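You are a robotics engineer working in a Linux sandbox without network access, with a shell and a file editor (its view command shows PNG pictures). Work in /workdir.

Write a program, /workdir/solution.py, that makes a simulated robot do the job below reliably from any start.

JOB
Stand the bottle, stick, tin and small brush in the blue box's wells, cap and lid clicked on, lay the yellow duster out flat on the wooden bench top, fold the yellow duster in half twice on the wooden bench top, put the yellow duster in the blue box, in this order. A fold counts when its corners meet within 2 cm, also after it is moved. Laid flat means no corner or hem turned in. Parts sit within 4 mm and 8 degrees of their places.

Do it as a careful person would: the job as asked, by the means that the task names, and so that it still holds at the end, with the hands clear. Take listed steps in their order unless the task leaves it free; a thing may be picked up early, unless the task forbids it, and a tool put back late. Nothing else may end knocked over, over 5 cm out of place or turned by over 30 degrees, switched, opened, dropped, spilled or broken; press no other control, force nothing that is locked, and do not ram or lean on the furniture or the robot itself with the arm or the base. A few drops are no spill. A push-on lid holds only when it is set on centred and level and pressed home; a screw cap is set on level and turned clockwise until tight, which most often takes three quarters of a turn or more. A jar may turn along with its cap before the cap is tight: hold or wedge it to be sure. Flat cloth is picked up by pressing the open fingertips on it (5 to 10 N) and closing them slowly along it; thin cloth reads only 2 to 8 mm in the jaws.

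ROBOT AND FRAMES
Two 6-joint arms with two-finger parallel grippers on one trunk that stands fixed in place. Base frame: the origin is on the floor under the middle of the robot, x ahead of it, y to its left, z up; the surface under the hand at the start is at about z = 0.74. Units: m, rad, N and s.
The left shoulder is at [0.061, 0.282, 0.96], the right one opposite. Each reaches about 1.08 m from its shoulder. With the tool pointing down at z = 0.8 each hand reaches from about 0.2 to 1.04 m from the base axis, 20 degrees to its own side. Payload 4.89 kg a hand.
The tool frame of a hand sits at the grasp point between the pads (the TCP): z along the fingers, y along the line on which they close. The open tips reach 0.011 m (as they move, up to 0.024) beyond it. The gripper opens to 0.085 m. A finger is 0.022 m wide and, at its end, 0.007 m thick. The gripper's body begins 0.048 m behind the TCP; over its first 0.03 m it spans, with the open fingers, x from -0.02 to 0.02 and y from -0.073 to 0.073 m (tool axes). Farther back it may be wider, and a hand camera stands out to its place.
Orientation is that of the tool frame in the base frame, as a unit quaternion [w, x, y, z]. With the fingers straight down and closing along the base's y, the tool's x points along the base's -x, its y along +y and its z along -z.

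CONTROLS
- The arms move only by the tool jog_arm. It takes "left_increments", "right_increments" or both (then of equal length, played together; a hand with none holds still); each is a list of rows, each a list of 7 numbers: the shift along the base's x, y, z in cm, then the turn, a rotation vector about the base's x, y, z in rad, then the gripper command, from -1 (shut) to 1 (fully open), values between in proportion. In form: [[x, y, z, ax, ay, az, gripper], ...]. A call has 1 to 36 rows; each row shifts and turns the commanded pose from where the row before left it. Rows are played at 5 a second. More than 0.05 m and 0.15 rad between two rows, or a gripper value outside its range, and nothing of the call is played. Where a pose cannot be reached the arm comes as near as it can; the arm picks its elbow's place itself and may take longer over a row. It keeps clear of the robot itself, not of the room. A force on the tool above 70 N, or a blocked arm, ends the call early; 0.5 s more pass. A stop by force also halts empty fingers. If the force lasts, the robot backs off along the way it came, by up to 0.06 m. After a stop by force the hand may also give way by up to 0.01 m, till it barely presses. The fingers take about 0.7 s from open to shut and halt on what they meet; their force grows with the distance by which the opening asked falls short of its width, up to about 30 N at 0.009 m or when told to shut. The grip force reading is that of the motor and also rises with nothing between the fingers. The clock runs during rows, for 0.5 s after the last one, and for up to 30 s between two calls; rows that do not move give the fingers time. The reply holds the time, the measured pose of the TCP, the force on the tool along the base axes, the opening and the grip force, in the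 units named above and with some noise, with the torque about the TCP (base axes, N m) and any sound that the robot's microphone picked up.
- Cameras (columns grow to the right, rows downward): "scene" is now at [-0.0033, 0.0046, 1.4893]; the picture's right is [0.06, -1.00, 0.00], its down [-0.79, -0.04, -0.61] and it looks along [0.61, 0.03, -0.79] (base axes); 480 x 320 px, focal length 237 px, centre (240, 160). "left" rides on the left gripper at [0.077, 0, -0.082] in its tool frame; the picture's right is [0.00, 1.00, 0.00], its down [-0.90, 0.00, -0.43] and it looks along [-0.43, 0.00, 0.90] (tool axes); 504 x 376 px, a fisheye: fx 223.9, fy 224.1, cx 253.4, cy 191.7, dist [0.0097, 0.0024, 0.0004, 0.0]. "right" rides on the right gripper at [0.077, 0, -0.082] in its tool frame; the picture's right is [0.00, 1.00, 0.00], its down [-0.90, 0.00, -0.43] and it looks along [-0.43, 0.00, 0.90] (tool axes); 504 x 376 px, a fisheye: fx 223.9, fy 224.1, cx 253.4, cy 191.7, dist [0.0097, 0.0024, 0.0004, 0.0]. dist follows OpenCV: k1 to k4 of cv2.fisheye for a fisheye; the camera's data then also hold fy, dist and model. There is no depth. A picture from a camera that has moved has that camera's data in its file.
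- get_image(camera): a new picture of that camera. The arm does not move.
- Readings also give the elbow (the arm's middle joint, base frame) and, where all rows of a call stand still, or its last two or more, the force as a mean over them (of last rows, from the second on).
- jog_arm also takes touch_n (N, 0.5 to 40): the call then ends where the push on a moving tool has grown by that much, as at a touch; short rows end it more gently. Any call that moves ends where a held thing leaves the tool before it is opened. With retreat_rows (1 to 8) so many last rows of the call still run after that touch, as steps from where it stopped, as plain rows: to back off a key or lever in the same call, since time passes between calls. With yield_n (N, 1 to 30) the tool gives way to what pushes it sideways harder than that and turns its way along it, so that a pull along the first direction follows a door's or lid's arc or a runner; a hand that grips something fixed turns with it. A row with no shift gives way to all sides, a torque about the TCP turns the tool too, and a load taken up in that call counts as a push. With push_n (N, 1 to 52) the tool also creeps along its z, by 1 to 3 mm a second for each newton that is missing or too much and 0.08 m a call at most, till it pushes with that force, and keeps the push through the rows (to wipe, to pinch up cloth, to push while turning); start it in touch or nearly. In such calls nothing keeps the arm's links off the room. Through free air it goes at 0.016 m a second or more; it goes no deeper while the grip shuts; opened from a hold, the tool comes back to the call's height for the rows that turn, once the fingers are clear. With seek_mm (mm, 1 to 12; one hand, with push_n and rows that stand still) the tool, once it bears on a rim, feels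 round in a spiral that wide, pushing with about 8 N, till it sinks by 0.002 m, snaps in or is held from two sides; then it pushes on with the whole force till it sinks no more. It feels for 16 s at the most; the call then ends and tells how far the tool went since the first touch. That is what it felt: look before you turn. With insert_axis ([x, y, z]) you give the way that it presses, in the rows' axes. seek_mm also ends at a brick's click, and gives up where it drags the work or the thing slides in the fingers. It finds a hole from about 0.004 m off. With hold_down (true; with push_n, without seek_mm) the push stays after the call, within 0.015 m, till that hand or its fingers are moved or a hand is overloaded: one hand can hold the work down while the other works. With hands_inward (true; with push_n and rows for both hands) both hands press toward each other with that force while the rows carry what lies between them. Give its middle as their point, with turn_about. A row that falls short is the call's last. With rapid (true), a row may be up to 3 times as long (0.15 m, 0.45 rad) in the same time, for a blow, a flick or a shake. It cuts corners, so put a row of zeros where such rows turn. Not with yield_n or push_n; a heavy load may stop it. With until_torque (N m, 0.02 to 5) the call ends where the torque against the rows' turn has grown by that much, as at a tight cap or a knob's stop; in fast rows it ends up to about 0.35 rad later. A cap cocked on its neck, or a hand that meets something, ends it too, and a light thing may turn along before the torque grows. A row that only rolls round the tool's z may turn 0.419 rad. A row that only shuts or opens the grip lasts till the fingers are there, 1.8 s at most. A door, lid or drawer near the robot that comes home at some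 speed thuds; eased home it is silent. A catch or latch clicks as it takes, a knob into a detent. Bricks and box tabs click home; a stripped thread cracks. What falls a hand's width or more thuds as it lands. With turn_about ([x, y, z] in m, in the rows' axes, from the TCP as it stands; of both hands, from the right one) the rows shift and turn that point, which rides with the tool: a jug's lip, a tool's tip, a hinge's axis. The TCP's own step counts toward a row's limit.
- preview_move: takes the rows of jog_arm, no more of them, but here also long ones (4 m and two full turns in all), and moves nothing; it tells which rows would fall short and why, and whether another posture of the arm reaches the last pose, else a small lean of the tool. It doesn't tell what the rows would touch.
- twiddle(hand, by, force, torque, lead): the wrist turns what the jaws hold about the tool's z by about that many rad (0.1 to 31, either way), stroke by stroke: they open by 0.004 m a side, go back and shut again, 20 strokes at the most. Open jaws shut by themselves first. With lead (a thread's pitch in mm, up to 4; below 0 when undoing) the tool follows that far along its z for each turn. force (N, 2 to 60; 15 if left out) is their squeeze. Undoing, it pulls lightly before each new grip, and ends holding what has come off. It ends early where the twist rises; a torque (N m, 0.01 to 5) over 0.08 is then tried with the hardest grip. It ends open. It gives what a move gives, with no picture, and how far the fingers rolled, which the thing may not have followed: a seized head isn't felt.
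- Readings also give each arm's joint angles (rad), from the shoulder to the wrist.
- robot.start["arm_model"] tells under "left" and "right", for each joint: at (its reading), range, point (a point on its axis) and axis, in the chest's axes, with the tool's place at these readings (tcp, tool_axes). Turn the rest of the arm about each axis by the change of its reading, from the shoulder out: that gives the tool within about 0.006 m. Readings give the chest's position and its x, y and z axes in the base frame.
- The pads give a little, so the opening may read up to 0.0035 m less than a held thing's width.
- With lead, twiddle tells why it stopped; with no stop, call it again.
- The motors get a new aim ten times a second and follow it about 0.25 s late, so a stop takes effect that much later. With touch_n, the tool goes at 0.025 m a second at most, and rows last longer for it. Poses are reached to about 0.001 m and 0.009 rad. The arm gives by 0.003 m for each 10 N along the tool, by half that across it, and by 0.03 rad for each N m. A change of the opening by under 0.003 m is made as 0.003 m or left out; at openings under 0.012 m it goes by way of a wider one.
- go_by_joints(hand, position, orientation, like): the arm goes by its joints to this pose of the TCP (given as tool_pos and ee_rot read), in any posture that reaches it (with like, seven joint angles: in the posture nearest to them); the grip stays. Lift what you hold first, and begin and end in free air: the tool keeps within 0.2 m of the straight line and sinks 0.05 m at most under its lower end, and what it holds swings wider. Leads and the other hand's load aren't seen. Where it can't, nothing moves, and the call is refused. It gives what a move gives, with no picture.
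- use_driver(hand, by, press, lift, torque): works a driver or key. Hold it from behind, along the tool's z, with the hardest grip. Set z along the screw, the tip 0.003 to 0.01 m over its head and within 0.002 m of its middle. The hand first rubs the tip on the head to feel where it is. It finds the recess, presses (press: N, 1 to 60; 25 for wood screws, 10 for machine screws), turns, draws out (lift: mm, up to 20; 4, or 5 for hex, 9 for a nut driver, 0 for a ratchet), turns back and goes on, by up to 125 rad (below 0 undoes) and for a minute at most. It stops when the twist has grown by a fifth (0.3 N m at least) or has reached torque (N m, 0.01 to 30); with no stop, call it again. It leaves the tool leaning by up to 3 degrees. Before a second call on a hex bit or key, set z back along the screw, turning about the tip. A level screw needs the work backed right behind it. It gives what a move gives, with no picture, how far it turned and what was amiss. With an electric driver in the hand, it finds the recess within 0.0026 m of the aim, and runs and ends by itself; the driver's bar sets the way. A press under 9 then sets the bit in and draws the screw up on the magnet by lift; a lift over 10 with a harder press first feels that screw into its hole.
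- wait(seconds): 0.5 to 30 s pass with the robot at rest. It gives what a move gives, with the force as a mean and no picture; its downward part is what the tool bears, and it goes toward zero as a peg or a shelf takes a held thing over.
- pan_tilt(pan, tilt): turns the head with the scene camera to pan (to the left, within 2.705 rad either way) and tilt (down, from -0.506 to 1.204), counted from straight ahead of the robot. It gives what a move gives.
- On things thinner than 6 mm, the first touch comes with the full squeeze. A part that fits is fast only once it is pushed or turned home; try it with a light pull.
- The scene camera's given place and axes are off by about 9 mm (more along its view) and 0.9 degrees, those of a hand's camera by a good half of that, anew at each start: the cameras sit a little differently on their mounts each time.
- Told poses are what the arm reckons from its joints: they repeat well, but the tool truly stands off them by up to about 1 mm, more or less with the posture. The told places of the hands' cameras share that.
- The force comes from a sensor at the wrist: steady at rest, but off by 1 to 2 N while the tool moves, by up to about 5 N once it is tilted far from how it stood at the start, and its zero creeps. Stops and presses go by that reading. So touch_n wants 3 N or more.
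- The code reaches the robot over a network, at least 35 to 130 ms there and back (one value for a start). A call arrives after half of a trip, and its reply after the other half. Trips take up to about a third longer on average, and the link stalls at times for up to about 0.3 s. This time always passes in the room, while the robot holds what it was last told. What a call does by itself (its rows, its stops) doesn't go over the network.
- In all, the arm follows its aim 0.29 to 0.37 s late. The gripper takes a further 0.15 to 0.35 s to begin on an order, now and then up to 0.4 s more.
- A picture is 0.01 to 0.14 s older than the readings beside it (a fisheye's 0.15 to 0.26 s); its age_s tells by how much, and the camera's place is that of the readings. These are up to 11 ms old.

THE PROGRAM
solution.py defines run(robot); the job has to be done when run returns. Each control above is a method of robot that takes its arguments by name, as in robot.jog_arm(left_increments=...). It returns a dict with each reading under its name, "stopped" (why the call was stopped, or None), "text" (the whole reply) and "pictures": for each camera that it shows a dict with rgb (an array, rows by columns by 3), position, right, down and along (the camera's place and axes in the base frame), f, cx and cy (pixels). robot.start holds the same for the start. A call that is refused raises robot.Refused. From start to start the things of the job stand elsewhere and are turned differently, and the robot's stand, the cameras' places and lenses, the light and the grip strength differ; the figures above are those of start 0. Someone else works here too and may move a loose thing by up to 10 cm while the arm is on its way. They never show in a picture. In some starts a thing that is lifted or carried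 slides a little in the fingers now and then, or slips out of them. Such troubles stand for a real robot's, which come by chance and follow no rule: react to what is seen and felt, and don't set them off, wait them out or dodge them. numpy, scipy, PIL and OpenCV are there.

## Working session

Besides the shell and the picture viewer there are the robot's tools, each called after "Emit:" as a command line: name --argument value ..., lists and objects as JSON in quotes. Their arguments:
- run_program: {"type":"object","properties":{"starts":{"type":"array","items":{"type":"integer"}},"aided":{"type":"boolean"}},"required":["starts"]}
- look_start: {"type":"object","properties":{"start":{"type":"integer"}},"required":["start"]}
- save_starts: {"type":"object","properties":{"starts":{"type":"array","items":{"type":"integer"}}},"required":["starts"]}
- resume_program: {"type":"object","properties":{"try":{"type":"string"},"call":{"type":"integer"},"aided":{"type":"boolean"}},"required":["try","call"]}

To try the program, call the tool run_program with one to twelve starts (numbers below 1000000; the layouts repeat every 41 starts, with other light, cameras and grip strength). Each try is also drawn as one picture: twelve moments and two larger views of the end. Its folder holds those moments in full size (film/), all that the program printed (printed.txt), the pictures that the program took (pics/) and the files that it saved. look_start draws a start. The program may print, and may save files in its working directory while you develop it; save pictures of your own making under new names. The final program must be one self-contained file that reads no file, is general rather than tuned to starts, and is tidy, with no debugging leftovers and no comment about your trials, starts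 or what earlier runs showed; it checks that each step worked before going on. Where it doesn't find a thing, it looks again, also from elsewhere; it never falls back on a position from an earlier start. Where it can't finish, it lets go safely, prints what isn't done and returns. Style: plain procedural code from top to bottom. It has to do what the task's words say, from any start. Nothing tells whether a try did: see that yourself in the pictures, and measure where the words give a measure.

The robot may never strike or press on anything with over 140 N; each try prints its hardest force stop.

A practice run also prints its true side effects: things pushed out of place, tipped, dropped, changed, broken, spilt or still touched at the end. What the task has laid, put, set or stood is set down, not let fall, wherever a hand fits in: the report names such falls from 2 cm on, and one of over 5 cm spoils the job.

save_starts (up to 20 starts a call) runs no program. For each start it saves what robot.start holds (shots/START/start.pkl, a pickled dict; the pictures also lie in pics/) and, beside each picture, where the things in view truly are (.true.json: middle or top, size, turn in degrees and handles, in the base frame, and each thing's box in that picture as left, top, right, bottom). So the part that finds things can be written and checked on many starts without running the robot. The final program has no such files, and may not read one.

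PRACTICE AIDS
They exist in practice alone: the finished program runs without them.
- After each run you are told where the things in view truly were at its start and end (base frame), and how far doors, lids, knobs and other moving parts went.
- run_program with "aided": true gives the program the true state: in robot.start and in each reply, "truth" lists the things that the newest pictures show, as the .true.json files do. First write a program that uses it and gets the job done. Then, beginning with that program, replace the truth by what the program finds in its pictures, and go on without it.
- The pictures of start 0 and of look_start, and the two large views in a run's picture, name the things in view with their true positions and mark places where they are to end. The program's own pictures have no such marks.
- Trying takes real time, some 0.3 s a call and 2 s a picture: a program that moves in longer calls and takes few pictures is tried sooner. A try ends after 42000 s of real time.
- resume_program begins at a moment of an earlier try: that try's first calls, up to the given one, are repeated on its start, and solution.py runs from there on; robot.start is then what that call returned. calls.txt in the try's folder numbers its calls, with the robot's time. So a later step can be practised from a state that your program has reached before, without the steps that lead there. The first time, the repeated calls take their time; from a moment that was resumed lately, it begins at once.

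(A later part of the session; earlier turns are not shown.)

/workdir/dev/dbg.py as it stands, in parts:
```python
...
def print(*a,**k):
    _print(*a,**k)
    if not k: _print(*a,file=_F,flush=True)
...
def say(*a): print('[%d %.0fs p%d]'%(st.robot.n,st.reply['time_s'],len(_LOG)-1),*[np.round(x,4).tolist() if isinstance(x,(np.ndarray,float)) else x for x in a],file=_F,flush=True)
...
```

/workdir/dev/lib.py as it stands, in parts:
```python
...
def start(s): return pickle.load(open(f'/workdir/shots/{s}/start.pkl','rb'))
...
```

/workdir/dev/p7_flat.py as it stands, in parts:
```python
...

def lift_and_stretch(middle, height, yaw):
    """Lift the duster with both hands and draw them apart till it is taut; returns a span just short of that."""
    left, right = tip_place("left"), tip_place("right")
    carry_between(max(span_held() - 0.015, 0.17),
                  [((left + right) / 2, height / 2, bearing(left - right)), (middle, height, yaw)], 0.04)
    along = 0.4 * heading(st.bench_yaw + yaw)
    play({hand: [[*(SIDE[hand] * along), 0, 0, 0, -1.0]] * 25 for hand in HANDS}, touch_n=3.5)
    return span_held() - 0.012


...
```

```bash
cd /workdir/dev; for s in 7 19 21 23; do echo "== $s"; sed -n '/^F1 pairs/,$p' ../runs/051_start$s/say.txt | grep -v 'hang_over_end' | sed 's/ F \[[^]]*\]//g; s/ open .*//' | cut -c1-150; done
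```

```text
== 7
F1 pairs 8 9 seen 154 313 5
[367 711s p58] see_duster  22 554 2 | 329 557 3 | 325 548 5 | 28 552 9
[367 711s p58] shape_of sides 309 155 yaw 0.7 gap 6 near 22 554, 21 398, far 328 558, 335 402,
[375 724s p59] see_duster  -19 558 -3 | 297 555 4 | 294 545 6 | -13 556 8
[375 724s p59] shape_of sides 312 154 yaw -0.4 gap 4 near -15 558, -19 403, far 297 557, 296 402,
[380 737s p60] clamp_edge tips -4 532 3 op 2.3 / -2 429 6 op 3.2 -18 557 10 | 295 554 4 | 292 544 7 | -15 556 10
[384 749s p61] see_corner left 45 546 82 558 53 | 45 542 1 | 46 536 1 | 84 557 51
[386 750s p62] see_corner right 51 392 82 558 53 | 45 542 1 | 46 536 1 | 84 557 51
[389 753s p63] see_corner left 45 546 66 545 37 | 44 541 1 | 46 536 1 | 69 544 35
[391 754s p64] see_corner right 51 391 66 545 37 | 44 541 1 | 46 536 1 | 69 544 35
[393 755s p65] pre-slip_off tips 60 519 15 op 2.1 / 72 417 15 op 2.1 51 545 27 | 42 541 1 | 44 536 1 | 52 544 25
[400 771s p66] see_duster  39 544 2 | 42 541 2 | 44 536 1 | 46 542 11
[400 771s p66] shape_of sides 160 159 yaw 3.6 gap 5 near 38 544, 49 386, far 197 554, 209 394,
F2 spread 12 seen 160 159 5
[408 783s p67] see_duster  -19 562 2 | -15 559 -1 | -12 553 -2 | -11 559 11
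[408 783s p67] shape_of sides 159 159 yaw -1.2 gap 6 near -18 563, -20 404, far 142 559, 139 398,
[413 796s p68] clamp_edge tips -4 537 4 op 3.9 / -2 430 6 op 4.8 -19 561 12 | -16 557 9 | -14 552 8 | -14 560 13
[416 807s p69] pre-slip_off tips 99 219 22 op 3.2 / 96 112 19 op 3.2 91 243 37 | 92 240 34 | 92 235 32 | 94 242 33
[423 821s p70] see_duster  79 245 7 | 70 238 5 | 65 233 5 | 90 244 14
[423 821s p70] shape_of sides 145 157 yaw -5.8 gap 9 near 70 246, 63 92, far 224 232, 205 74,
BOX spread 28 seen 145 157 9
== 19
F1 pairs 7 12 seen 157 316 7
[323 602s p52] see_duster  21 555 2 | 29 551 9 | 333 542 2 | 332 552 4
[323 602s p52] shape_of sides 313 156 yaw -0.3 gap 7 near 22 552, 21 399, far 334 553, 337 397,
[331 615s p53] see_duster  -19 557 -7 | -15 553 3 | 295 547 2 | 294 558 4
[331 615s p53] shape_of sides 313 156 yaw 0.2 gap 7 near -16 555, -18 402, far 296 558, 298 403,
[336 628s p54] clamp_edge tips -3 529 4 op 2.4 / -2 429 7 op 2.0 -17 556 12 | -14 551 11 | 290 541 2 | 290 552 4
[340 640s p55] see_corner left 48 551 80 556 51 | 84 551 48 | 48 534 1 | 53 550 1
[342 641s p56] see_corner right 54 399 80 556 51 | 84 551 48 | 48 534 1 | 53 550 1
[345 643s p57] see_corner left 49 551 70 553 37 | 73 548 34 | 48 534 1 | 53 550 1
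[347 644s p58] see_corner right 54 399 70 553 37 | 73 548 34 | 48 534 1 | 53 550 1
[349 646s p59] pre-slip_off tips 66 526 15 op 2.0 / 74 425 16 op 2.0 54 553 28 | 58 549 25 | 47 534 1 | 47 547 1
[356 661s p60] see_duster  39 554 1 | 48 551 9 | 41 538 1 | 41 549 1
[356 661s p60] shape_of sides 158 162 yaw -7.8 gap 4 near 38 554, 15 393, far 194 532, 173 372,
F2 spread 17 seen 158 162 4
[364 673s p61] see_duster  -19 563 -3 | -10 561 7 | -15 547 -5 | -17 558 -5
[364 673s p61] shape_of sides 158 161 yaw 0.2 gap 5 near -19 563, -20 401, far 139 563, 140 402,
[369 684s p62] clamp_edge tips -3 537 5 op 3.6 / -2 428 7 op 4.4 -18 561 14 | -10 560 11 | -17 546 10 | -17 556 12
[372 695s p63] pre-slip_off tips 98 222 19 op 2.7 / 97 111 19 op 2.7 91 246 34 | 94 245 27 | 90 231 32 | 91 242 32
[379 709s p64] see_duster  72 246 5 | 85 247 11 | 70 230 5 | 73 241 5
[379 709s p64] shape_of sides 153 160 yaw -1.2 gap 4 near 71 245, 71 84, far 229 241, 224 82,
BOX spread 24 seen 153 160 4
== 21
F1 pairs 5 6 seen 155 314 6
[330 651s p53] see_duster  32 556 8 | 28 552 11 | 333 555 1 | 332 549 4
[330 651s p53] shape_of sides 311 154 yaw -0.4 gap 6 near 23 555, 21 401, far 332 554, 336 399,
[338 664s p54] see_duster  -10 559 3 | -17 554 3 | 298 554 1 | 298 549 4
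[338 664s p54] shape_of sides 313 154 yaw -0.8 gap 5 near -15 558, -21 404, far 296 555, 294 400,
[343 678s p55] clamp_edge tips -2 532 4 op 2.5 / -2 431 6 op 2.5 -11 557 9 | -18 557 12 | 296 552 1 | 295 546 4
[347 692s p56] see_corner left 39 558 88 557 47 | 83 558 52 | 43 559 1 | 37 544 1
[349 693s p57] see_corner right 44 419 88 557 47 | 83 558 52 | 43 559 1 | 37 544 1
[352 695s p58] see_corner left 39 558 68 558 34 | 61 558 39 | 43 559 1 | 37 544 1
[354 696s p59] see_corner right 45 419 68 558 34 | 61 558 39 | 43 559 1 | 37 544 1
[356 698s p60] pre-slip_off tips 56 532 15 op 2.2 / 68 446 15 op 2.2 51 557 24 | 45 558 29 | 32 559 1 | 29 544 1
[363 714s p61] see_duster  44 561 6 | 34 559 9 | 30 560 1 | 27 543 1
[363 714s p61] shape_of sides 156 158 yaw -2.8 gap 16 near 28 561, 26 411, far 186 556, 176 396,
F2 spread 25 seen 156 158 16
[371 726s p62] see_duster  -4 558 8 | -13 557 8 | -16 558 -3 | -19 540 -3
[371 726s p62] shape_of sides 155 158 yaw -0.7 gap 15 near -17 558, -15 408, far 139 559, 137 399,
[376 740s p63] clamp_edge tips -2 532 5 op 3.6 / -3 435 7 op 3.2 -7 558 8 | -15 557 11 | -18 556 11 | -19 538 12
[379 751s p64] pre-slip_off tips 97 212 20 op 2.9 / 97 113 18 op 2.9 96 237 25 | 91 237 33 | 90 235 35 | 88 218 36
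[386 766s p65] see_duster  85 239 10 | 75 235 14 | 68 237 5 | 65 223 5
[386 766s p65] shape_of sides 155 157 yaw -1.1 gap 14 near 68 238, 67 84, far 225 237, 221 78,
BOX spread 26 seen 155 157 14
== 23
F1 pairs 6 9 seen 156 313 7
[300 596s p46] see_duster  327 550 6 | 23 557 1 | 31 552 3 | 327 543 7
[300 596s p46] shape_of sides 311 155 yaw -1.1 gap 9 near 23 555, 18 401, far 327 551, 332 395,
[308 610s p47] see_duster  293 552 5 | -14 559 -10 | -19 539 -9 | 279 560 4
[308 610s p47] shape_of sides 309 155 yaw -0.6 gap 9 near -14 557, -20 404, far 292 559, 292 402,
[313 624s p48] clamp_edge tips -3 530 5 op 2.3 / -2 432 9 op 2.3 291 547 5 | -18 556 10 | -23 539 15 | 276 554 4
[317 636s p49] see_corner left 38 543 37 537 1 | 79 557 47 | 79 541 56 | 50 541 1
[319 637s p50] see_corner right 49 387 37 537 1 | 79 557 47 | 79 541 55 | 50 541 1
[322 640s p51] see_corner left 38 542 37 537 1 | 55 543 34 | 55 526 41 | 50 541 1
[324 641s p52] see_corner right 49 388 37 537 1 | 55 543 34 | 55 526 41 | 50 541 1
[326 643s p53] pre-slip_off tips 53 516 16 op 2.0 / 71 415 16 op 2.0 34 536 1 | 39 542 25 | 39 525 32 | 49 541 1
[333 659s p54] see_duster  33 538 1 | 27 542 1 | 28 522 2 | 48 542 1
[333 659s p54] shape_of sides 159 163 yaw 3.7 gap 7 near 24 542, 39 382, far 185 553, 196 387,
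F2 spread 28 seen 159 163 7
[341 671s p55] see_duster  -9 556 -6 | -13 561 -5 | -18 542 -3 | 5 560 0
[341 671s p55] shape_of sides 158 162 yaw -1.1 gap 13 near -18 561, -18 402, far 141 560, 137 395,
[346 685s p56] clamp_edge tips -2 536 4 op 2.6 / -1 429 8 op 4.0 -12 556 8 | -16 560 10 | -19 541 12 | 4 559 0
[349 696s p57] pre-slip_off tips 100 220 21 op 2.3 / 98 112 18 op 3.6 96 240 29 | 94 244 34 | 93 224 37 | 151 123 4
[356 711s p58] see_duster  77 238 5 | 77 244 6 | 83 226 7 | 150 124 4
[356 711s p58] shape_of sides 159 164 yaw -2.6 gap 11 near 77 244, 75 85, far 235 243, 230 69,
BOX spread 141 seen 159 164 11
```

```bash
cd /workdir/dev; cat show.py; rm -f /tmp/m.png; python3 show.py -n 4 -s 380 051s7:66,67,70 051s19:60,61,64 051s21:53,54,61,65 051s23:46,47,54,55,58
```

```text
# show.py [-n cols] [-s size] run:idx,idx ... : hand pictures rectified on the bench (raw with r suffix), scene pictures cropped
from lib import *
a=sys.argv[1:]; N=6; S=200; U,V,H=0.17,0.5,0.24
while a[0][0]=='-':
    if a[0]=='-n': N=int(a[1])
    if a[0]=='-s': S=int(a[1])
    if a[0]=='-c': U,V,H=map(float,a[1].split(','))
    a=a[2:]
ims=[]
for x in a:
    r,idx=x.split(':'); r=r.replace('s','_start'); log=load(r)
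    for i in idx.split(','):
        e=log[int(i.rstrip('r'))]; cell=2*H/S
        if e['hand'] in HANDS and i[-1]!='r':
            v=use(e); pts=grid_points(on_bench(U,V,TABLE+0.002),st.bench_yaw,H,H,cell/2)
            im=cv2.resize(np.clip(sample(v.rgb,project(v,pts)),0,255).astype(np.uint8),(S,S),interpolation=cv2.INTER_AREA)
            for c in e['truth']['yellow duster']['own_corners']:
                u,w=bench_uv(np.array(c)); cv2.circle(im,(int((w-V+H)/cell),int((u-U+H)/cell)),2,(0,0,255),-1)
            im=np.ascontiguousarray(im[::-1,::-1])
        elif e['hand'] in HANDS: im=cv2.resize(np.ascontiguousarray(e['pic']['rgb'][30:300,117:387]),(S,S),interpolation=cv2.INTER_AREA)
        else: im=cv2.resize(np.ascontiguousarray(e['pic']['rgb'][10:190,100:280]),(S,S),interpolation=cv2.INTER_CUBIC)
        cv2.putText(im,'%s:%s'%(r[9:],i),(2,12),0,0.42,(255,255,255)); ims.append(im)
while len(ims)%N and len(ims)>N: ims.append(ims[0]*0)
cv2.imwrite('/tmp/m.png',np.vstack([np.hstack(ims[k:k+N]) for k in range(0,len(ims),N)])[...,::-1])
```

View /tmp/m.png

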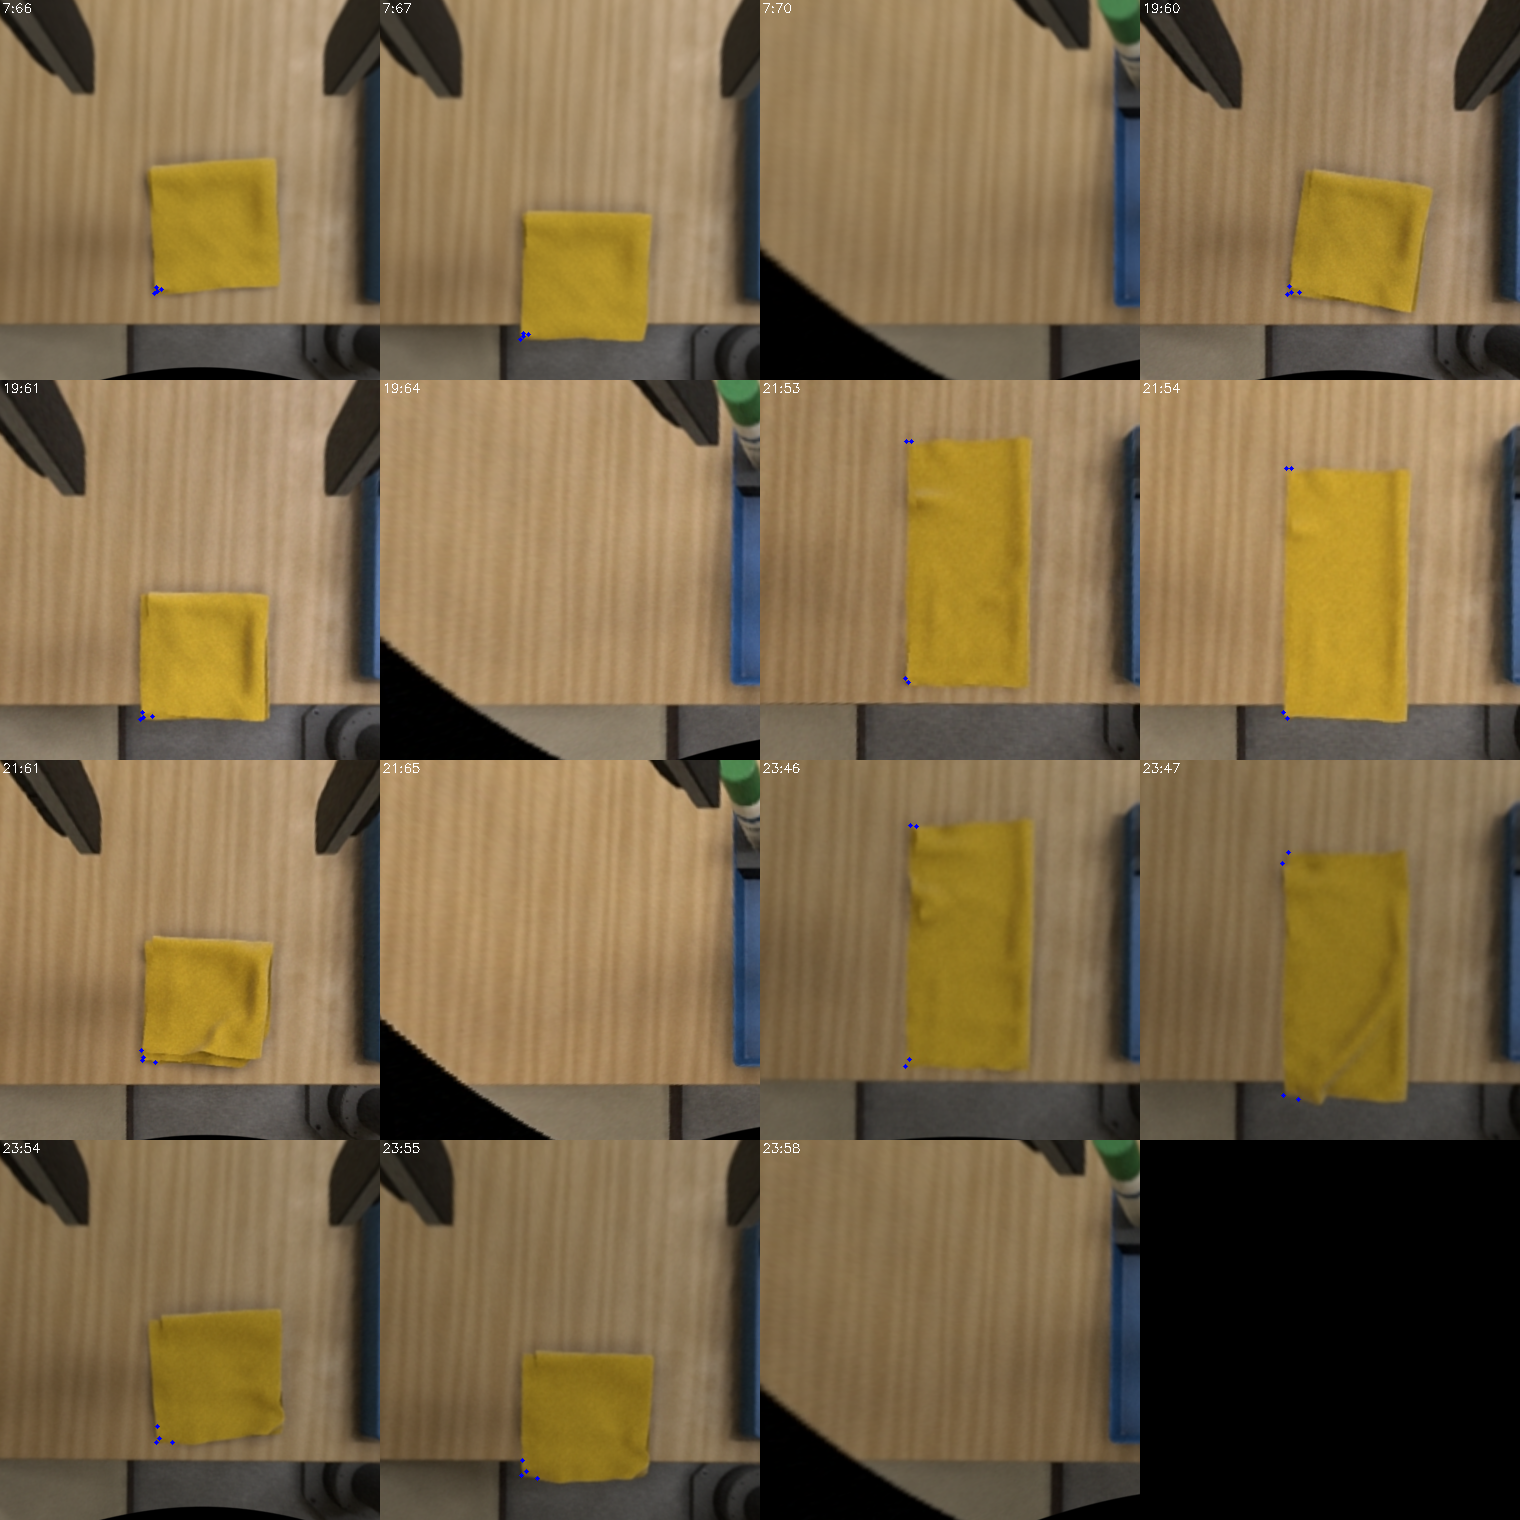

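```bash
cd /workdir/dev; cat > tab.py <<'E'
# tab.py RUN : per stage after F1, offsets (du,dv,dz) within each of the two corner pairs, and between the pairs
import sys,re,glob,numpy as np
for f in sorted(glob.glob('../runs/%s_start*/say.txt'%sys.argv[1]),key=lambda f:int(re.findall(r'start(\d+)',f)[0])):
    if len(sys.argv)>2 and re.findall(r'start(\d+)',f)[0] not in sys.argv[2:]: continue
    L=open(f).read().splitlines(); out=[]; pairs=None; last=None
    for l in L:
        m=re.search(r'((?:-?\d+ -?\d+ -?\d+ \| ){3}-?\d+ -?\d+ -?\d+) open',l)
        if m:
            C=np.array([[int(x) for x in c.split()] for c in m.group(1).split('|')]); last=C; tag=l.split()[3]; p=l.split()[2][:-1]
            if pairs and tag in('see_duster','clamp_edge','pre-slip_off'):
                (a,b),(c,d)=pairs; sp=max(np.linalg.norm(x-y) for x in C for y in C)
                out.append('%s%s:%d/%d'%(tag[0],p[1:],np.linalg.norm(C[a]-C[b]),np.linalg.norm(C[c]-C[d]))+('=%d'%sp if sp<150 else ''))
        if l.startswith('F1'):
            j=1+np.argmin([np.linalg.norm(last[0]-last[k]) for k in (1,2,3)]); pairs=((0,j),tuple(k for k in (1,2,3) if k!=j)); out.append('[F1 %s/%s]'%tuple(l.split()[2:4]))
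        if l.startswith(('F2','BOX')): out.append('[%s]'%l.split()[0])
        if l.startswith('duster:'): pairs=None; out.append('!')
    print(re.findall(r'start(\d+)',f)[0],' '.join(out))
E
python3 tab.py 051; sed -n '/^F1 pairs/,/^duster:/p' ../runs/051_start14/say.txt | grep -v 'hang_over_end' | sed 's/ F \[[^]]*\]//g; s/ open .*//' | cut -c1-150
```

```text
6 [F1 8/9] s59:6/7 s60:7/9 c61:5/8 p66:5/1=27 s67:6/1=12 [F2] s68:6/1=12 c69:4/2=14 p70:6/2=14 s71:8/1=8 [BOX]
7 [F1 8/9] s58:9/10 s59:12/10 c60:3/10 p65:2/5=28 s66:11/5=11 [F2] s67:12/6=14 c68:5/5=11 p69:5/5=9 s70:13/7=28 [BOX]
8 [F1 5/6] s57:7/5 s58:7/11 c59:7/6 p64:6/6=28 s65:6/12=12 [F2] s66:6/12=12 c67:8/10=11 p68:8/11=11 s69:6/10=12 [BOX]
11 [F1 1/3] s50:2/2 s51:4/2 c52:4/1 p57:4/1=28 s58:5/1=10 [F2] s59:5/1=11 c60:3/1=11 p61:3/2=10 s62:5/5=6 [BOX]
12 ! ! !
14 [F1 8/9] s57:6/9 s58:12/10 c59:3/10 p64:4/18=32 s65:13/18=26 [F2] !
15 [F1 7/10] s57:10/8 s58:10/9 c59:11/8 p64:11/5=31 s65:7/5=9 [F2] s66:6/5=9 c67:8/7=10 p68:7/6=8 s69:8/2=10 [BOX]
16 ! [F1 1/7] s62:4/1 s63:4/1 c64:4/1 p69:5/6=26 s70:5/4=7 [F2] s71:5/4=8 c72:5/7=10 p73:4/7=10 s74:3/4=8 [BOX]
17 
19 [F1 7/12] s52:11/10 s53:11/11 c54:5/11 p59:6/13=33 s60:12/11=16 [F2] s61:13/11=19 c62:8/10=15 p63:7/11=15 s64:14/11=23 [BOX]
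21 [F1 5/6] s53:6/6 s54:8/5 c55:7/6 p60:7/15=35 s61:10/17=25 [F2] s62:9/18=25 c63:8/18=23 p64:9/17=23 s65:11/14=26 [BOX]
23 [F1 6/9] s46:7/9 s47:16/20 c48:16/18 p53:15/18=36 s54:15/20=28 [F2] s55:15/19=29 c56:18/19=31 p57:131/20=137 s58:135/19=140 [BOX]
F1 pairs 8 9 seen 156 315 6
[357 728s p57] see_duster  25 557 1 | 29 557 6 | 331 545 2 | 334 554 1
[357 728s p57] shape_of sides 311 155 yaw -1.1 gap 5 near 24 558, 21 403, far 333 553, 335 399,
[365 741s p58] see_duster  -15 555 -10 | -15 555 2 | 294 547 2 | 297 557 1
[365 741s p58] shape_of sides 312 154 yaw -0.3 gap 6 near -15 556, -16 402, far 297 556, 298 402,
[370 753s p59] clamp_edge tips -3 530 4 op 2.4 / -1 429 8 op 2.4 -18 553 12 | -15 552 11 | 292 545 2 | 295 555 1
[374 765s p60] see_corner left 47 560 80 553 52 | 83 552 50 | 48 542 1 | 51 562 5
[376 766s p61] see_corner right 64 438 80 553 52 | 83 552 50 | 48 542 1 | 51 562 5
[379 770s p62] see_corner left 47 560 68 560 37 | 71 559 35 | 47 543 1 | 51 562 5
[381 771s p63] see_corner right 61 444 68 560 37 | 71 559 35 | 47 543 1 | 51 562 5
[383 772s p64] pre-slip_off tips 63 537 16 op 2.0 / 79 468 16 op 2.0 52 561 29 | 55 560 26 | 39 551 1 | 42 569 6
[390 788s p65] see_duster  39 569 3 | 51 570 9 | 33 553 1 | 36 571 2
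[390 788s p65] shape_of sides 155 157 yaw -7.3 gap 23 near 36 573, 31 429, far 194 553, 171 394,
F2 spread 26 seen 155 157 23
duster: the corners of the folded duster do not meet
```

```bash
cd /workdir/dev; rm -f /tmp/m.png; python3 show.py -n 4 -s 340 051s14:58,60r,61r,65 051s21:56r,57r,59r,60r 051s11:53r,54r,56r,58
```

```text
(no output)
```

View /tmp/m.png

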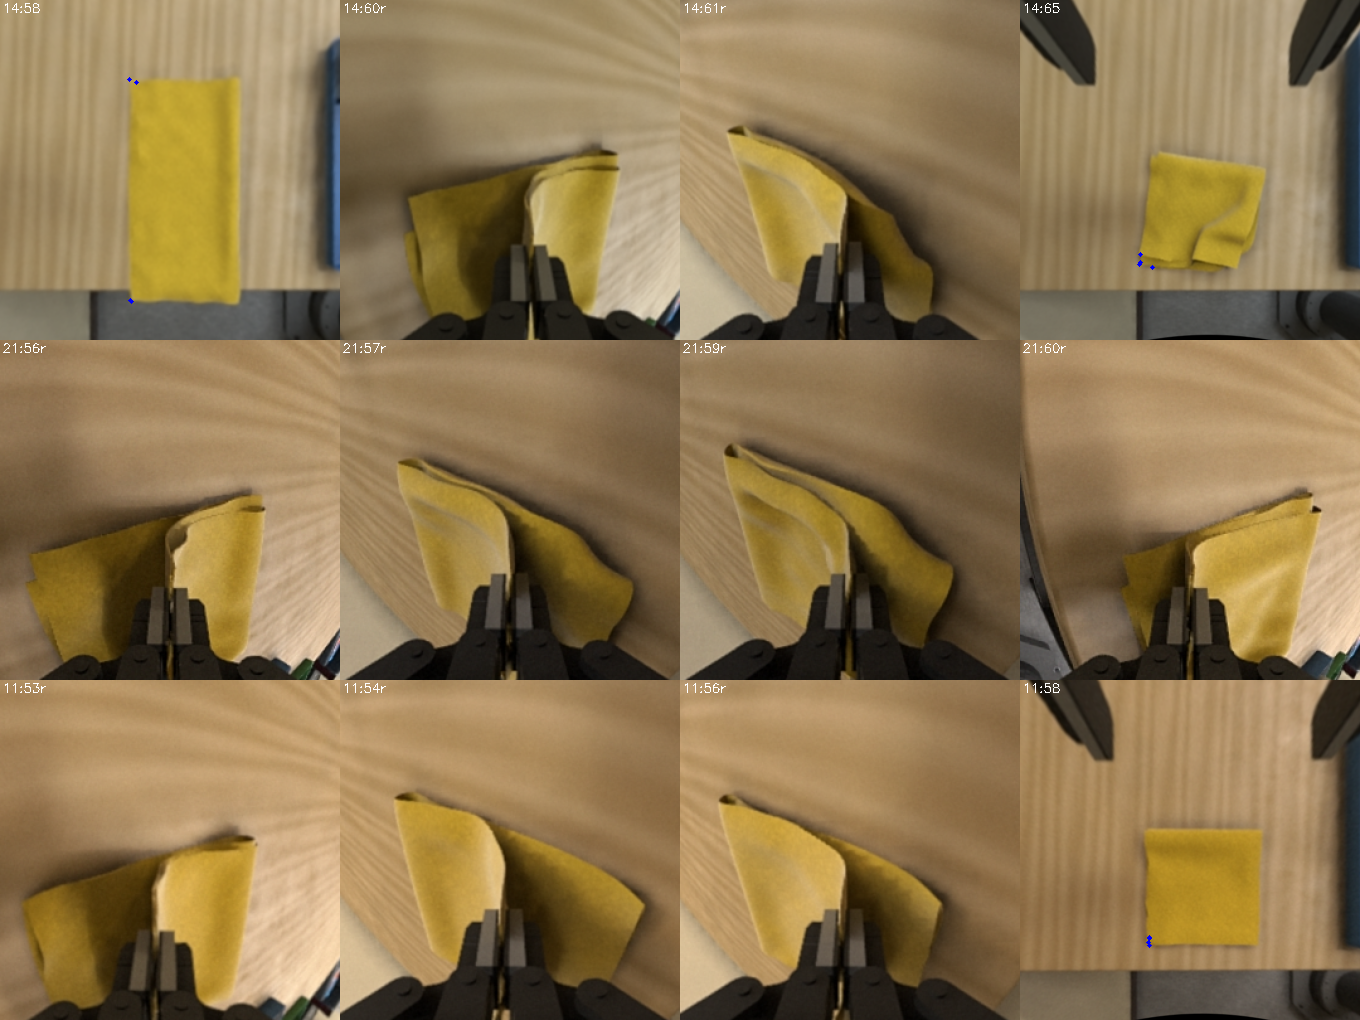

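```bash
cd /workdir/dev; cat > tab2.py <<'E'
import sys,re,glob,numpy as np
def cs(l):
    m=re.search(r'((?:-?\d+ -?\d+ -?\d+ \| ){3}-?\d+ -?\d+ -?\d+) open',l)
    return m and np.array([[int(x) for x in c.split()] for c in m.group(1).split('|')])
f_=lambda v:'(%s)'%','.join('%d'%x for x in v)
for f in sorted(glob.glob('../runs/%s_start*/say.txt'%sys.argv[1]),key=lambda f:int(re.findall(r'start(\d+)',f)[0])):
    L=open(f).read().splitlines()
    for i,l in enumerate(L):
        if l.startswith('F1'):
            pre=[k for k in range(i) if 'pre-slip' in L[k]][-1]; P=cs(L[pre]); o=np.argsort(P[:,2]); bot=sorted(o[:2],key=lambda k:-P[k,1]); top=sorted(o[2:],key=lambda k:-P[k,1])
            cl=[k for k in range(i) if 'clamp_edge' in L[k]][-1]; hg=[k for k in range(i) if 'hang_over' in L[k]][-1]
            near=np.array(re.findall(r'-?\d+',L[hg].split('near')[1]),int).reshape(2,2)
            seen=[np.array(L[k].split()[5:7],int) for k in range(cl,pre) if 'see_corner' in L[k]][-2:]
            s=re.findall(r'start(\d+)',f)[0]+' near-true '+' '.join(f_(near[j]-cs(L[cl])[top[j],:2]) for j in (0,1))+' seen-true '+' '.join(f_(seen[j]-P[bot[j],:2]) for j in (0,1))
            for tag,C in [('pre',P),('F1',cs(L[i-2]))]+[(L[k].split()[3][:2],cs(L[k])) for k in range(i,min(i+13,len(L))) if cs(L[k]) is not None and ('duster' in L[k] or 'clamp' in L[k] or 'pre' in L[k])]:
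                s+=' %s '%tag+''.join(f_((C[top[j]]-C[bot[j]])[:2]) for j in (0,1))
            print(s)
E
python3 tab2.py 051; python3 tab2.py 050
```

```text
6 near-true (-2,16) (-1,-9) seen-true (5,3) (2,0) pre (1,-11)(6,9) F1 (1,-8)(-3,6) se (-6,-4)(6,2) se (-8,-4)(3,2) cl (-7,-5)(5,0) pr (0,-1)(5,2) se (0,-1)(5,0)
7 near-true (-6,3) (-1,-4) seen-true (-2,-1) (-1,-3) pre (11,-4)(5,1) F1 (7,-3)(0,5) se (-4,-9)(6,-2) se (-3,-10)(6,-2) cl (-3,-10)(3,-1) pr (2,-5)(1,-1) se (2,-5)(7,-2)
8 near-true (-4,3) (-3,-4) seen-true (1,-1) (3,-2) pre (12,-5)(10,2) F1 (5,-4)(4,4) se (-5,-6)(3,-5) se (-5,-5)(0,-5) cl (-4,-6)(3,-6) pr (5,-3)(3,-5) se (6,-2)(12,-1)
11 near-true (-4,5) (5,-3) seen-true (-4,2) (3,-2) pre (6,-3)(2,1) F1 (1,0)(-3,2) se (-1,-2)(2,1) se (-1,-2)(2,3) cl (-1,-1)(-1,4) pr (-1,-1)(3,2) se (-1,-1)(4,1)
14 near-true (-2,4) (0,-6) seen-true (4,0) (0,-2) pre (13,-4)(4,4) F1 (8,-3)(1,3) se (-3,-9)(4,0) se (-3,-10)(0,0) cl (-3,-10)(3,-1) pr (-3,-18)(3,-1) se (-3,-18)(12,1)
15 near-true (-2,3) (2,0) seen-true (0,2) (14,-2) pre (10,-2)(17,-2) F1 (6,-2)(9,-5) se (-4,-7)(-3,-10) se (-3,-9)(-4,-10) cl (-4,-7)(-3,-11) pr (4,-4)(-3,-10) se (4,-4)(-1,-7)
16 near-true (4,1) (0,-3) seen-true (4,2) (0,-2) pre (6,0)(2,1) F1 (0,1)(-7,0) se (0,0)(-1,4) se (-1,-1)(-1,4) cl (-1,-1)(-2,3) pr (2,5)(-1,4) se (2,4)(-1,5)
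19 near-true (-4,2) (-8,-6) seen-true (2,3) (-2,10) pre (11,1)(11,15) F1 (7,1)(3,9) se (1,-10)(8,-4) se (1,-11)(4,-4) cl (0,-11)(3,-5) pr (0,-13)(4,-4) se (0,-11)(9,-3)
21 near-true (-2,0) (-3,-8) seen-true (1,1) (-3,-2) pre (7,1)(3,7) F1 (3,3)(-4,4) se (-1,-6)(4,4) se (0,-5)(7,5) cl (-1,-6)(7,0) pr (-3,-15)(6,-1) se (-3,-17)(10,2)
23 near-true (-9,2) (-6,-6) seen-true (-3,2) (1,0) pre (11,1)(11,6) F1 (5,2)(5,7) se (0,-7)(8,-5) se (-14,8)(-5,-20) cl (-15,7)(-5,-17) pr (15,5)(0,-17) se (15,4)(1,-20)
13 near-true (0,2) (0,-5) seen-true (3,3) (4,1) pre (10,1)(7,8) F1 (2,2)(1,8) se (0,-4)(9,0) se (0,-4)(9,-2) cl (-1,-5)(9,-2) pr (-3,-4)(6,-2) se (-3,-4)(10,-1)
```

```bash
cd /workdir/dev; sed -n '/^duster:/,$p' ../runs/051_start14/say.txt | sed 's/ F \[[^]]*\]//g; s/ near.*//; s/see_duster /S/; s/lift_and_stretch/LS/' | cut -c1-130; echo; sed -n '/see_duster/,$p' ../runs/051_start12/say.txt | sed 's/ F \[[^]]*\]//g; s/ near.*//; s/see_duster /S/; s/lift_and_stretch/LS/' | grep -v shape_of | cut -c1-130
```

```text
duster: the corners of the folded duster do not meet
[394 793s p66] S 39 569 3 | 51 570 9 | 33 553 1 | 36 571 2 open 0.25
[394 793s p66] shape_of sides 155 158 yaw -6.8 gap 22
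[398 810s p66] pinch left 152 417 2.12 op 0.0027
[403 827s p67] S 116 538 2 | 111 545 9 | 195 602 9 | 192 595 15 open 0.2
[411 854s p67] pinch left 166 620 2.47 op 0.0036
[416 871s p68] S 265 592 3 | 239 569 1 | 4 691 55 | 2 695 52 open 0.37
[424 892s p68] pinch left 189 499 2.02 op 0.0015
[429 909s p69] S 80 610 1 | 84 601 19 | 263 515 15 | 256 509 7 open 0.27
[437 931s p69] pinch left 247 543 2.35 op 0.0077
[442 948s p70] S 201 553 2 | 200 409 15 | 113 600 1 | 2 695 53 open 0.41
[446 958s p70] pinch right 193 518 1.31 op 0.0044
[449 964s p71] LS 0.232 135 332 268 | 193 263 196 | 112 368 147 | -53 477 298 open 0.27
[456 977s p72] S 326 558 1 | 355 414 7 | 190 451 1 | 150 670 50 open 0.29
[460 987s p72] pinch right 217 479 1.68 op 0.0015
[463 992s p73] LS 0.199 364 458 149 | 282 426 127 | 333 560 112 | 328 647 332 open 0.17
[468 998s p75] share_behind 0.2464
[475 1012s p76] S 226 451 1 | 152 441 0 | 242 579 9 | 56 673 7 open 0.44
[475 1012s p76] shape_of sides 197 218 yaw -15.1 gap 57
[479 1024s p76] pinch left 127 380 1.74 op 0.0015
[484 1042s p77] S 116 625 5 | 142 630 0 | 231 424 1 | 251 487 8 open 0.3
[492 1068s p77] pinch left 217 456 2.1 op 0.0015
[497 1085s p78] S 198 545 1 | 205 501 33 | 6 706 44 | 59 540 1 open 0.22
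[505 1112s p78] pinch left 198 537 2.5 op 0.0024
[510 1130s p79] S 62 670 1 | 215 660 10 | 134 431 11 | 145 547 25 open 0.31
time cap

[229 445s p39] S 132 497 9 | 184 548 1 | 176 381 1 | 96 385 1 open 0.26
[233 463s p39] pinch left 170 521 -2.2 op 0.0063
[238 478s p40] S 114 589 32 | 4 701 36 | 179 542 26 | 250 470 1 open 0.35
[246 501s p40] pinch left 239 495 2.11 op 0.0015
[251 518s p41] S 223 550 6 | 240 356 1 | 243 581 1 | 8 697 39 open 0.5
[255 529s p41] pinch right 234 463 1.34 op 0.0021
[258 535s p42] LS 0.325 119 331 157 | 231 229 239 | 47 354 78 | -78 511 289 open 0.23
[265 549s p43] S 224 481 1 | 150 493 41 | 127 448 1 | 124 706 39 open 0.3
[269 558s p43] pinch right 160 469 1.55 op 0.0057
[272 564s p44] LS 0.258 327 492 105 | 331 393 316 | 329 377 287 | 335 676 321 open 0.15
[277 571s p46] share_behind 0.2524
[284 585s p47] S 215 480 7 | 51 378 1 | 67 383 0 | 68 664 1 open 0.42
  [288] STOP stopped in row 4 (left hand): the held thing left the tool; the commanded pose is now the 
duster: it slipped out of the fingers
[296 610s p48] S 174 484 1 | 63 351 8 | 60 396 8 | 313 457 1 open 0.23
[300 624s p48] pinch left 174 503 -1.71 op 0.0024
[305 638s p49] S 33 663 30 | 163 524 18 | 260 430 1 | 180 618 1 open 0.35
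[313 661s p49] pinch left 246 452 2.23 op 0.0021
[318 678s p50] S 220 400 3 | 231 583 1 | 7 687 33 | 194 523 1 open 0.38
[322 688s p50] pinch right 229 502 1.52 op 0.006
[325 694s p51] LS 0.272 159 238 140 | 143 327 223 | -61 484 283 | 131 306 199 open 0.19
[332 707s p52] S 307 361 33 | 319 500 0 | 140 677 33 | 281 467 1 open 0.28
[336 718s p52] pinch right 333 376 2.04 op 0.0036
[339 723s p53] LS 0.366 306 337 263 | 345 476 169 | 329 725 314 | 321 485 156 open 0.14
duster: the hands do not hold two neighbouring corners
  [340] SHORT  left hand out of reach: row 2 (row 2: joint 3 at its end (1 is at the shoulder); short by 0.013 m and 0.0 rad) righ
[348 744s p54] S 274 397 16 | 163 466 1 | 342 640 2 | 120 466 7 open 0.3
[352 758s p54] pinch left 315 626 -2.46 op 0.0033
[358 778s p55] S 333 458 26 | 142 517 1 | -7 692 33 | 107 505 7 open 0.34
[362 788s p55] pinch right 270 542 1.88 op 0.0036
[365 794s p56] LS 0.305 243 214 253 | 105 335 160 | -86 501 283 | 63 335 120 open 0.15
[372 807s p57] S 410 410 34 | 232 443 1 | 115 694 33 | 166 422 10 open 0.42
[376 817s p57] pinch right 196 451 1.68 op 0.006
[379 823s p58] LS 0.249 356 364 39 | 326 640 84 | 326 679 317 | 308 383 299 open 0.11
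[384 830s p60] share_behind 0.6865
[392 845s p61] S 242 351 10 | 196 644 11 | -12 664 -48 | -27 389 -57 open 0.72
[400 860s p62] S 330 358 10 | 301 652 11 | 31 662 1 | 27 400 15 open 0.85
[404 870s p62] pinch left 50 419 -0.1 op 0.0021
[408 882s p62] pinch right 316 393 3.04 op 0.0045
[411 888s p63] LS 0.268 321 366 295 | 340 408 51 | 330 691 49 | 313 679 300 open 0.08
[416 895s p65] share_behind 0.6364
[424 910s p66] S -12 375 -60 | 233 399 11 | 245 688 1 | -12 673 -60 open 0.8
[432 924s p67] S 8 386 1 | 302 381 11 | 338 671 1 | 33 683 9 open 0.94
[436 936s p67] pinch left 59 661 -1.65 op 0.0021
[440 947s p67] pinch right 39 400 1.5 op 0.0039
[443 952s p68] LS 0.266 321 363 296 | 344 403 52 | 339 687 51 | 321 678 297 open 0.09
[448 959s p70] share_behind 0.685
[456 975s p71] S -16 371 -59 | 234 393 11 | 244 683 1 | -12 671 -60 open 0.81
[464 989s p72] S 24 353 1 | 317 373 11 | 331 667 1 | 24 655 9 open 0.96
[468 1000s p72] pinch left 52 637 -1.56 op 0.0024
[472 1012s p72] pinch right 54 372 1.58 op 0.0051
  [473] STOP stopped in row 4 (right hand): the held thing left the tool; the commanded pose is now the
duster: it slipped out of the fingers
[482 1032s p73] S 40 574 1 | 247 462 11 | 162 744 1 | 297 660 2 open 0.49
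[486 1051s p73] pinch left 297 649 -2.77 op 0.0057
[492 1071s p74] S 170 453 24 | 298 469 1 | 137 600 1 | 19 676 38 open 0.45
[496 1081s p74] pinch right 212 485 -2.93 op 0.006
[499 1087s p75] LS 0.263 107 313 298 | 163 231 224 | 67 335 135 | -46 468 287 open 0.24
[506 1100s p76] S 293 464 57 | 348 404 13 | 163 435 12 | 155 662 37 open 0.37
time cap
```

```bash
cd /workdir/dev; for s in 6 7 8 11 15 16 19 21 23; do echo "== $s"; sed -n '/see_duster/,/hang_over/p' ../runs/051_start$s/say.txt | sed 's/ F \[[^]]*\]//g; s/ near.*//; s/see_duster /S/; s/lift_and_stretch/LS/' | awk '/pinch/{printf "%s%.1f ", substr($5,1,1), $NF*1000} / S /{printf "S%s:%s ", substr($3,2,length($3)-2), $NF} / LS /{printf "LS%s ",$5} /shape_of/{printf "(%s %s g%s) ",$6,$7,$NF} /^duster/{printf "! "} END{print ""}'; done
```

```text
== 6
S34:0.24 (118 190 g30) l2.4 S35:0.34 l1.8 S36:0.51 r2.1 LS0.329 S38:0.42 r2.4 LS0.234 S42:0.37 (117 344 g106) l2.1 S43:0.49 r2.1 LS0.349 S45:0.4 r2.1 LS0.249 S49:0.8 (247 304 g7) S50:0.96 (313 305 g8) S51:0.95 (304 306 g8) S58:0.5 (155 314 g6) S59:0.5 (311 155 g6) S60:0.5 (311 155 g5) S67:0.26 (162 158 g4) S68:0.26 (159 159 g4) S71:0.26 (153 160 g6) 
== 7
S34:0.25 (116 203 g30) l3.2 S35:0.26 l5.3 S36:0.33 l6.0 S37:0.45 r4.4 LS0.287 S39:0.49 r2.8 LS0.227 S43:0.55 (229 228 g42) S44:0.69 (306 243 g61) l2.3 r3.9 LS0.266 S48:0.81 (248 307 g7) S49:0.98 (315 306 g7) S50:0.97 (307 306 g8) S57:0.5 (154 313 g5) S58:0.51 (309 155 g6) S59:0.51 (312 154 g4) S66:0.26 (160 159 g5) S67:0.27 (159 159 g6) S70:0.24 (145 157 g9) 
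== 8
S34:0.23 (121 184 g27) l5.3 S35:0.37 l2.3 S36:0.5 r2.0 LS0.322 S38:0.46 r2.0 LS0.264 S42:0.63 (242 245 g27) S43:0.77 (314 245 g21) l2.0 r2.0 LS0.263 S47:0.82 (250 311 g3) S48:0.97 (316 308 g5) S49:0.98 (308 310 g7) S56:0.51 (155 315 g5) S57:0.5 (312 155 g6) S58:0.51 (314 155 g8) S65:0.26 (158 157 g13) S66:0.26 (158 157 g10) S69:0.26 (155 156 g9) 
== 11
S28:0.27 (118 206 g29) l2.1 S29:0.51 r1.7 LS0.308 S31:0.47 r2.1 LS0.205 S35:0.67 (248 252 g33) S36:0.82 (312 255 g48) l2.1 r2.1 LS0.264 S40:0.81 (248 310 g6) S41:0.98 (316 309 g7) S42:0.98 (311 309 g8) S49:0.51 (155 316 g5) S50:0.49 (313 155 g6) S51:0.51 (313 155 g5) S58:0.26 (162 160 g3) S59:0.27 (160 160 g4) S62:0.26 (149 161 g7) 
== 15
S35:0.27 (117 206 g29) l2.5 S36:0.44 r2.2 LS0.310 S38:0.5 r5.0 LS0.237 S42:0.68 (232 280 g35) S43:0.89 (311 286 g26) l2.2 r2.2 LS0.263 S47:0.81 (248 309 g7) S48:0.99 (315 306 g7) S49:0.97 (308 307 g8) S56:0.49 (156 313 g7) S57:0.51 (310 156 g6) S58:0.51 (316 155 g5) S65:0.25 (156 159 g8) S66:0.26 (155 159 g11) S69:0.24 (147 156 g5) 
== 16
S34:0.27 (117 206 g29) l2.3 S35:0.41 l1.6 S36:0.44 r3.2 LS0.306 S38:0.35 r0.0 r2.0 LS0.394 ! S40:0.37 (169 261 g70) l1.6 S41:0.44 r2.0 LS0.327 S43:0.43 r1.6 LS0.221 S47:0.82 (279 284 g30) S48:0.89 (310 292 g37) l2.0 r1.6 LS0.236 S52:0.74 (226 309 g18) S53:0.98 (316 308 g9) S54:0.98 (312 309 g10) S61:0.51 (157 317 g6) S62:0.51 (314 155 g5) S63:0.51 (311 155 g8) S70:0.26 (163 159 g4) S71:0.27 (161 159 g5) S74:0.25 (149 158 g7) 
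== 19
S28:0.27 (117 206 g29) l3.6 S29:0.36 l2.4 S30:0.37 r5.2 LS0.244 S32:0.32 r2.0 LS0.208 S36:0.73 (256 261 g28) S37:0.83 (312 262 g33) l2.0 r2.0 LS0.268 S41:0.81 (250 311 g7) S42:0.98 (316 308 g10) S43:0.99 (312 310 g9) S44:0.98 (309 310 g9) S51:0.51 (157 316 g7) S52:0.5 (313 156 g7) S53:0.53 (313 156 g7) S60:0.27 (158 162 g4) S61:0.26 (158 161 g5) S64:0.26 (153 160 g4) 
== 21
S35:0.27 (117 208 g31) l2.9 S36:0.39 l2.2 S37:0.49 r2.2 LS0.310 S39:0.48 r2.5 LS0.264 S43:0.8 (245 305 g7) S44:0.96 (313 303 g7) S45:0.96 (307 305 g8) S52:0.5 (155 314 g6) S53:0.51 (311 154 g6) S54:0.51 (313 154 g5) S61:0.26 (156 158 g16) S62:0.27 (155 158 g15) S65:0.25 (155 157 g14) 
== 23
S28:0.26 (117 206 g29) l5.3 S29:0.43 l0.0 l8.9 S30:0.45 r2.3 LS0.306 S32:0.46 r2.0 LS0.255 S36:0.82 (252 302 g21) S37:0.96 (314 303 g10) S38:0.97 (301 305 g10) S45:0.5 (156 313 g7) S46:0.49 (311 155 g9) S47:0.51 (309 155 g9) S54:0.26 (159 163 g7) S55:0.27 (158 162 g13) S58:0.27 (159 164 g11) 
```

```bash
cd /workdir/dev; rm -f /tmp/m.png; python3 show.py -n 6 -s 250 -c 0.19,0.52,0.26 051s12:40,41,43,47,49,50,52,55,57,61,62,66,67,71,72,73,74,76
```

```text
(no output)
```

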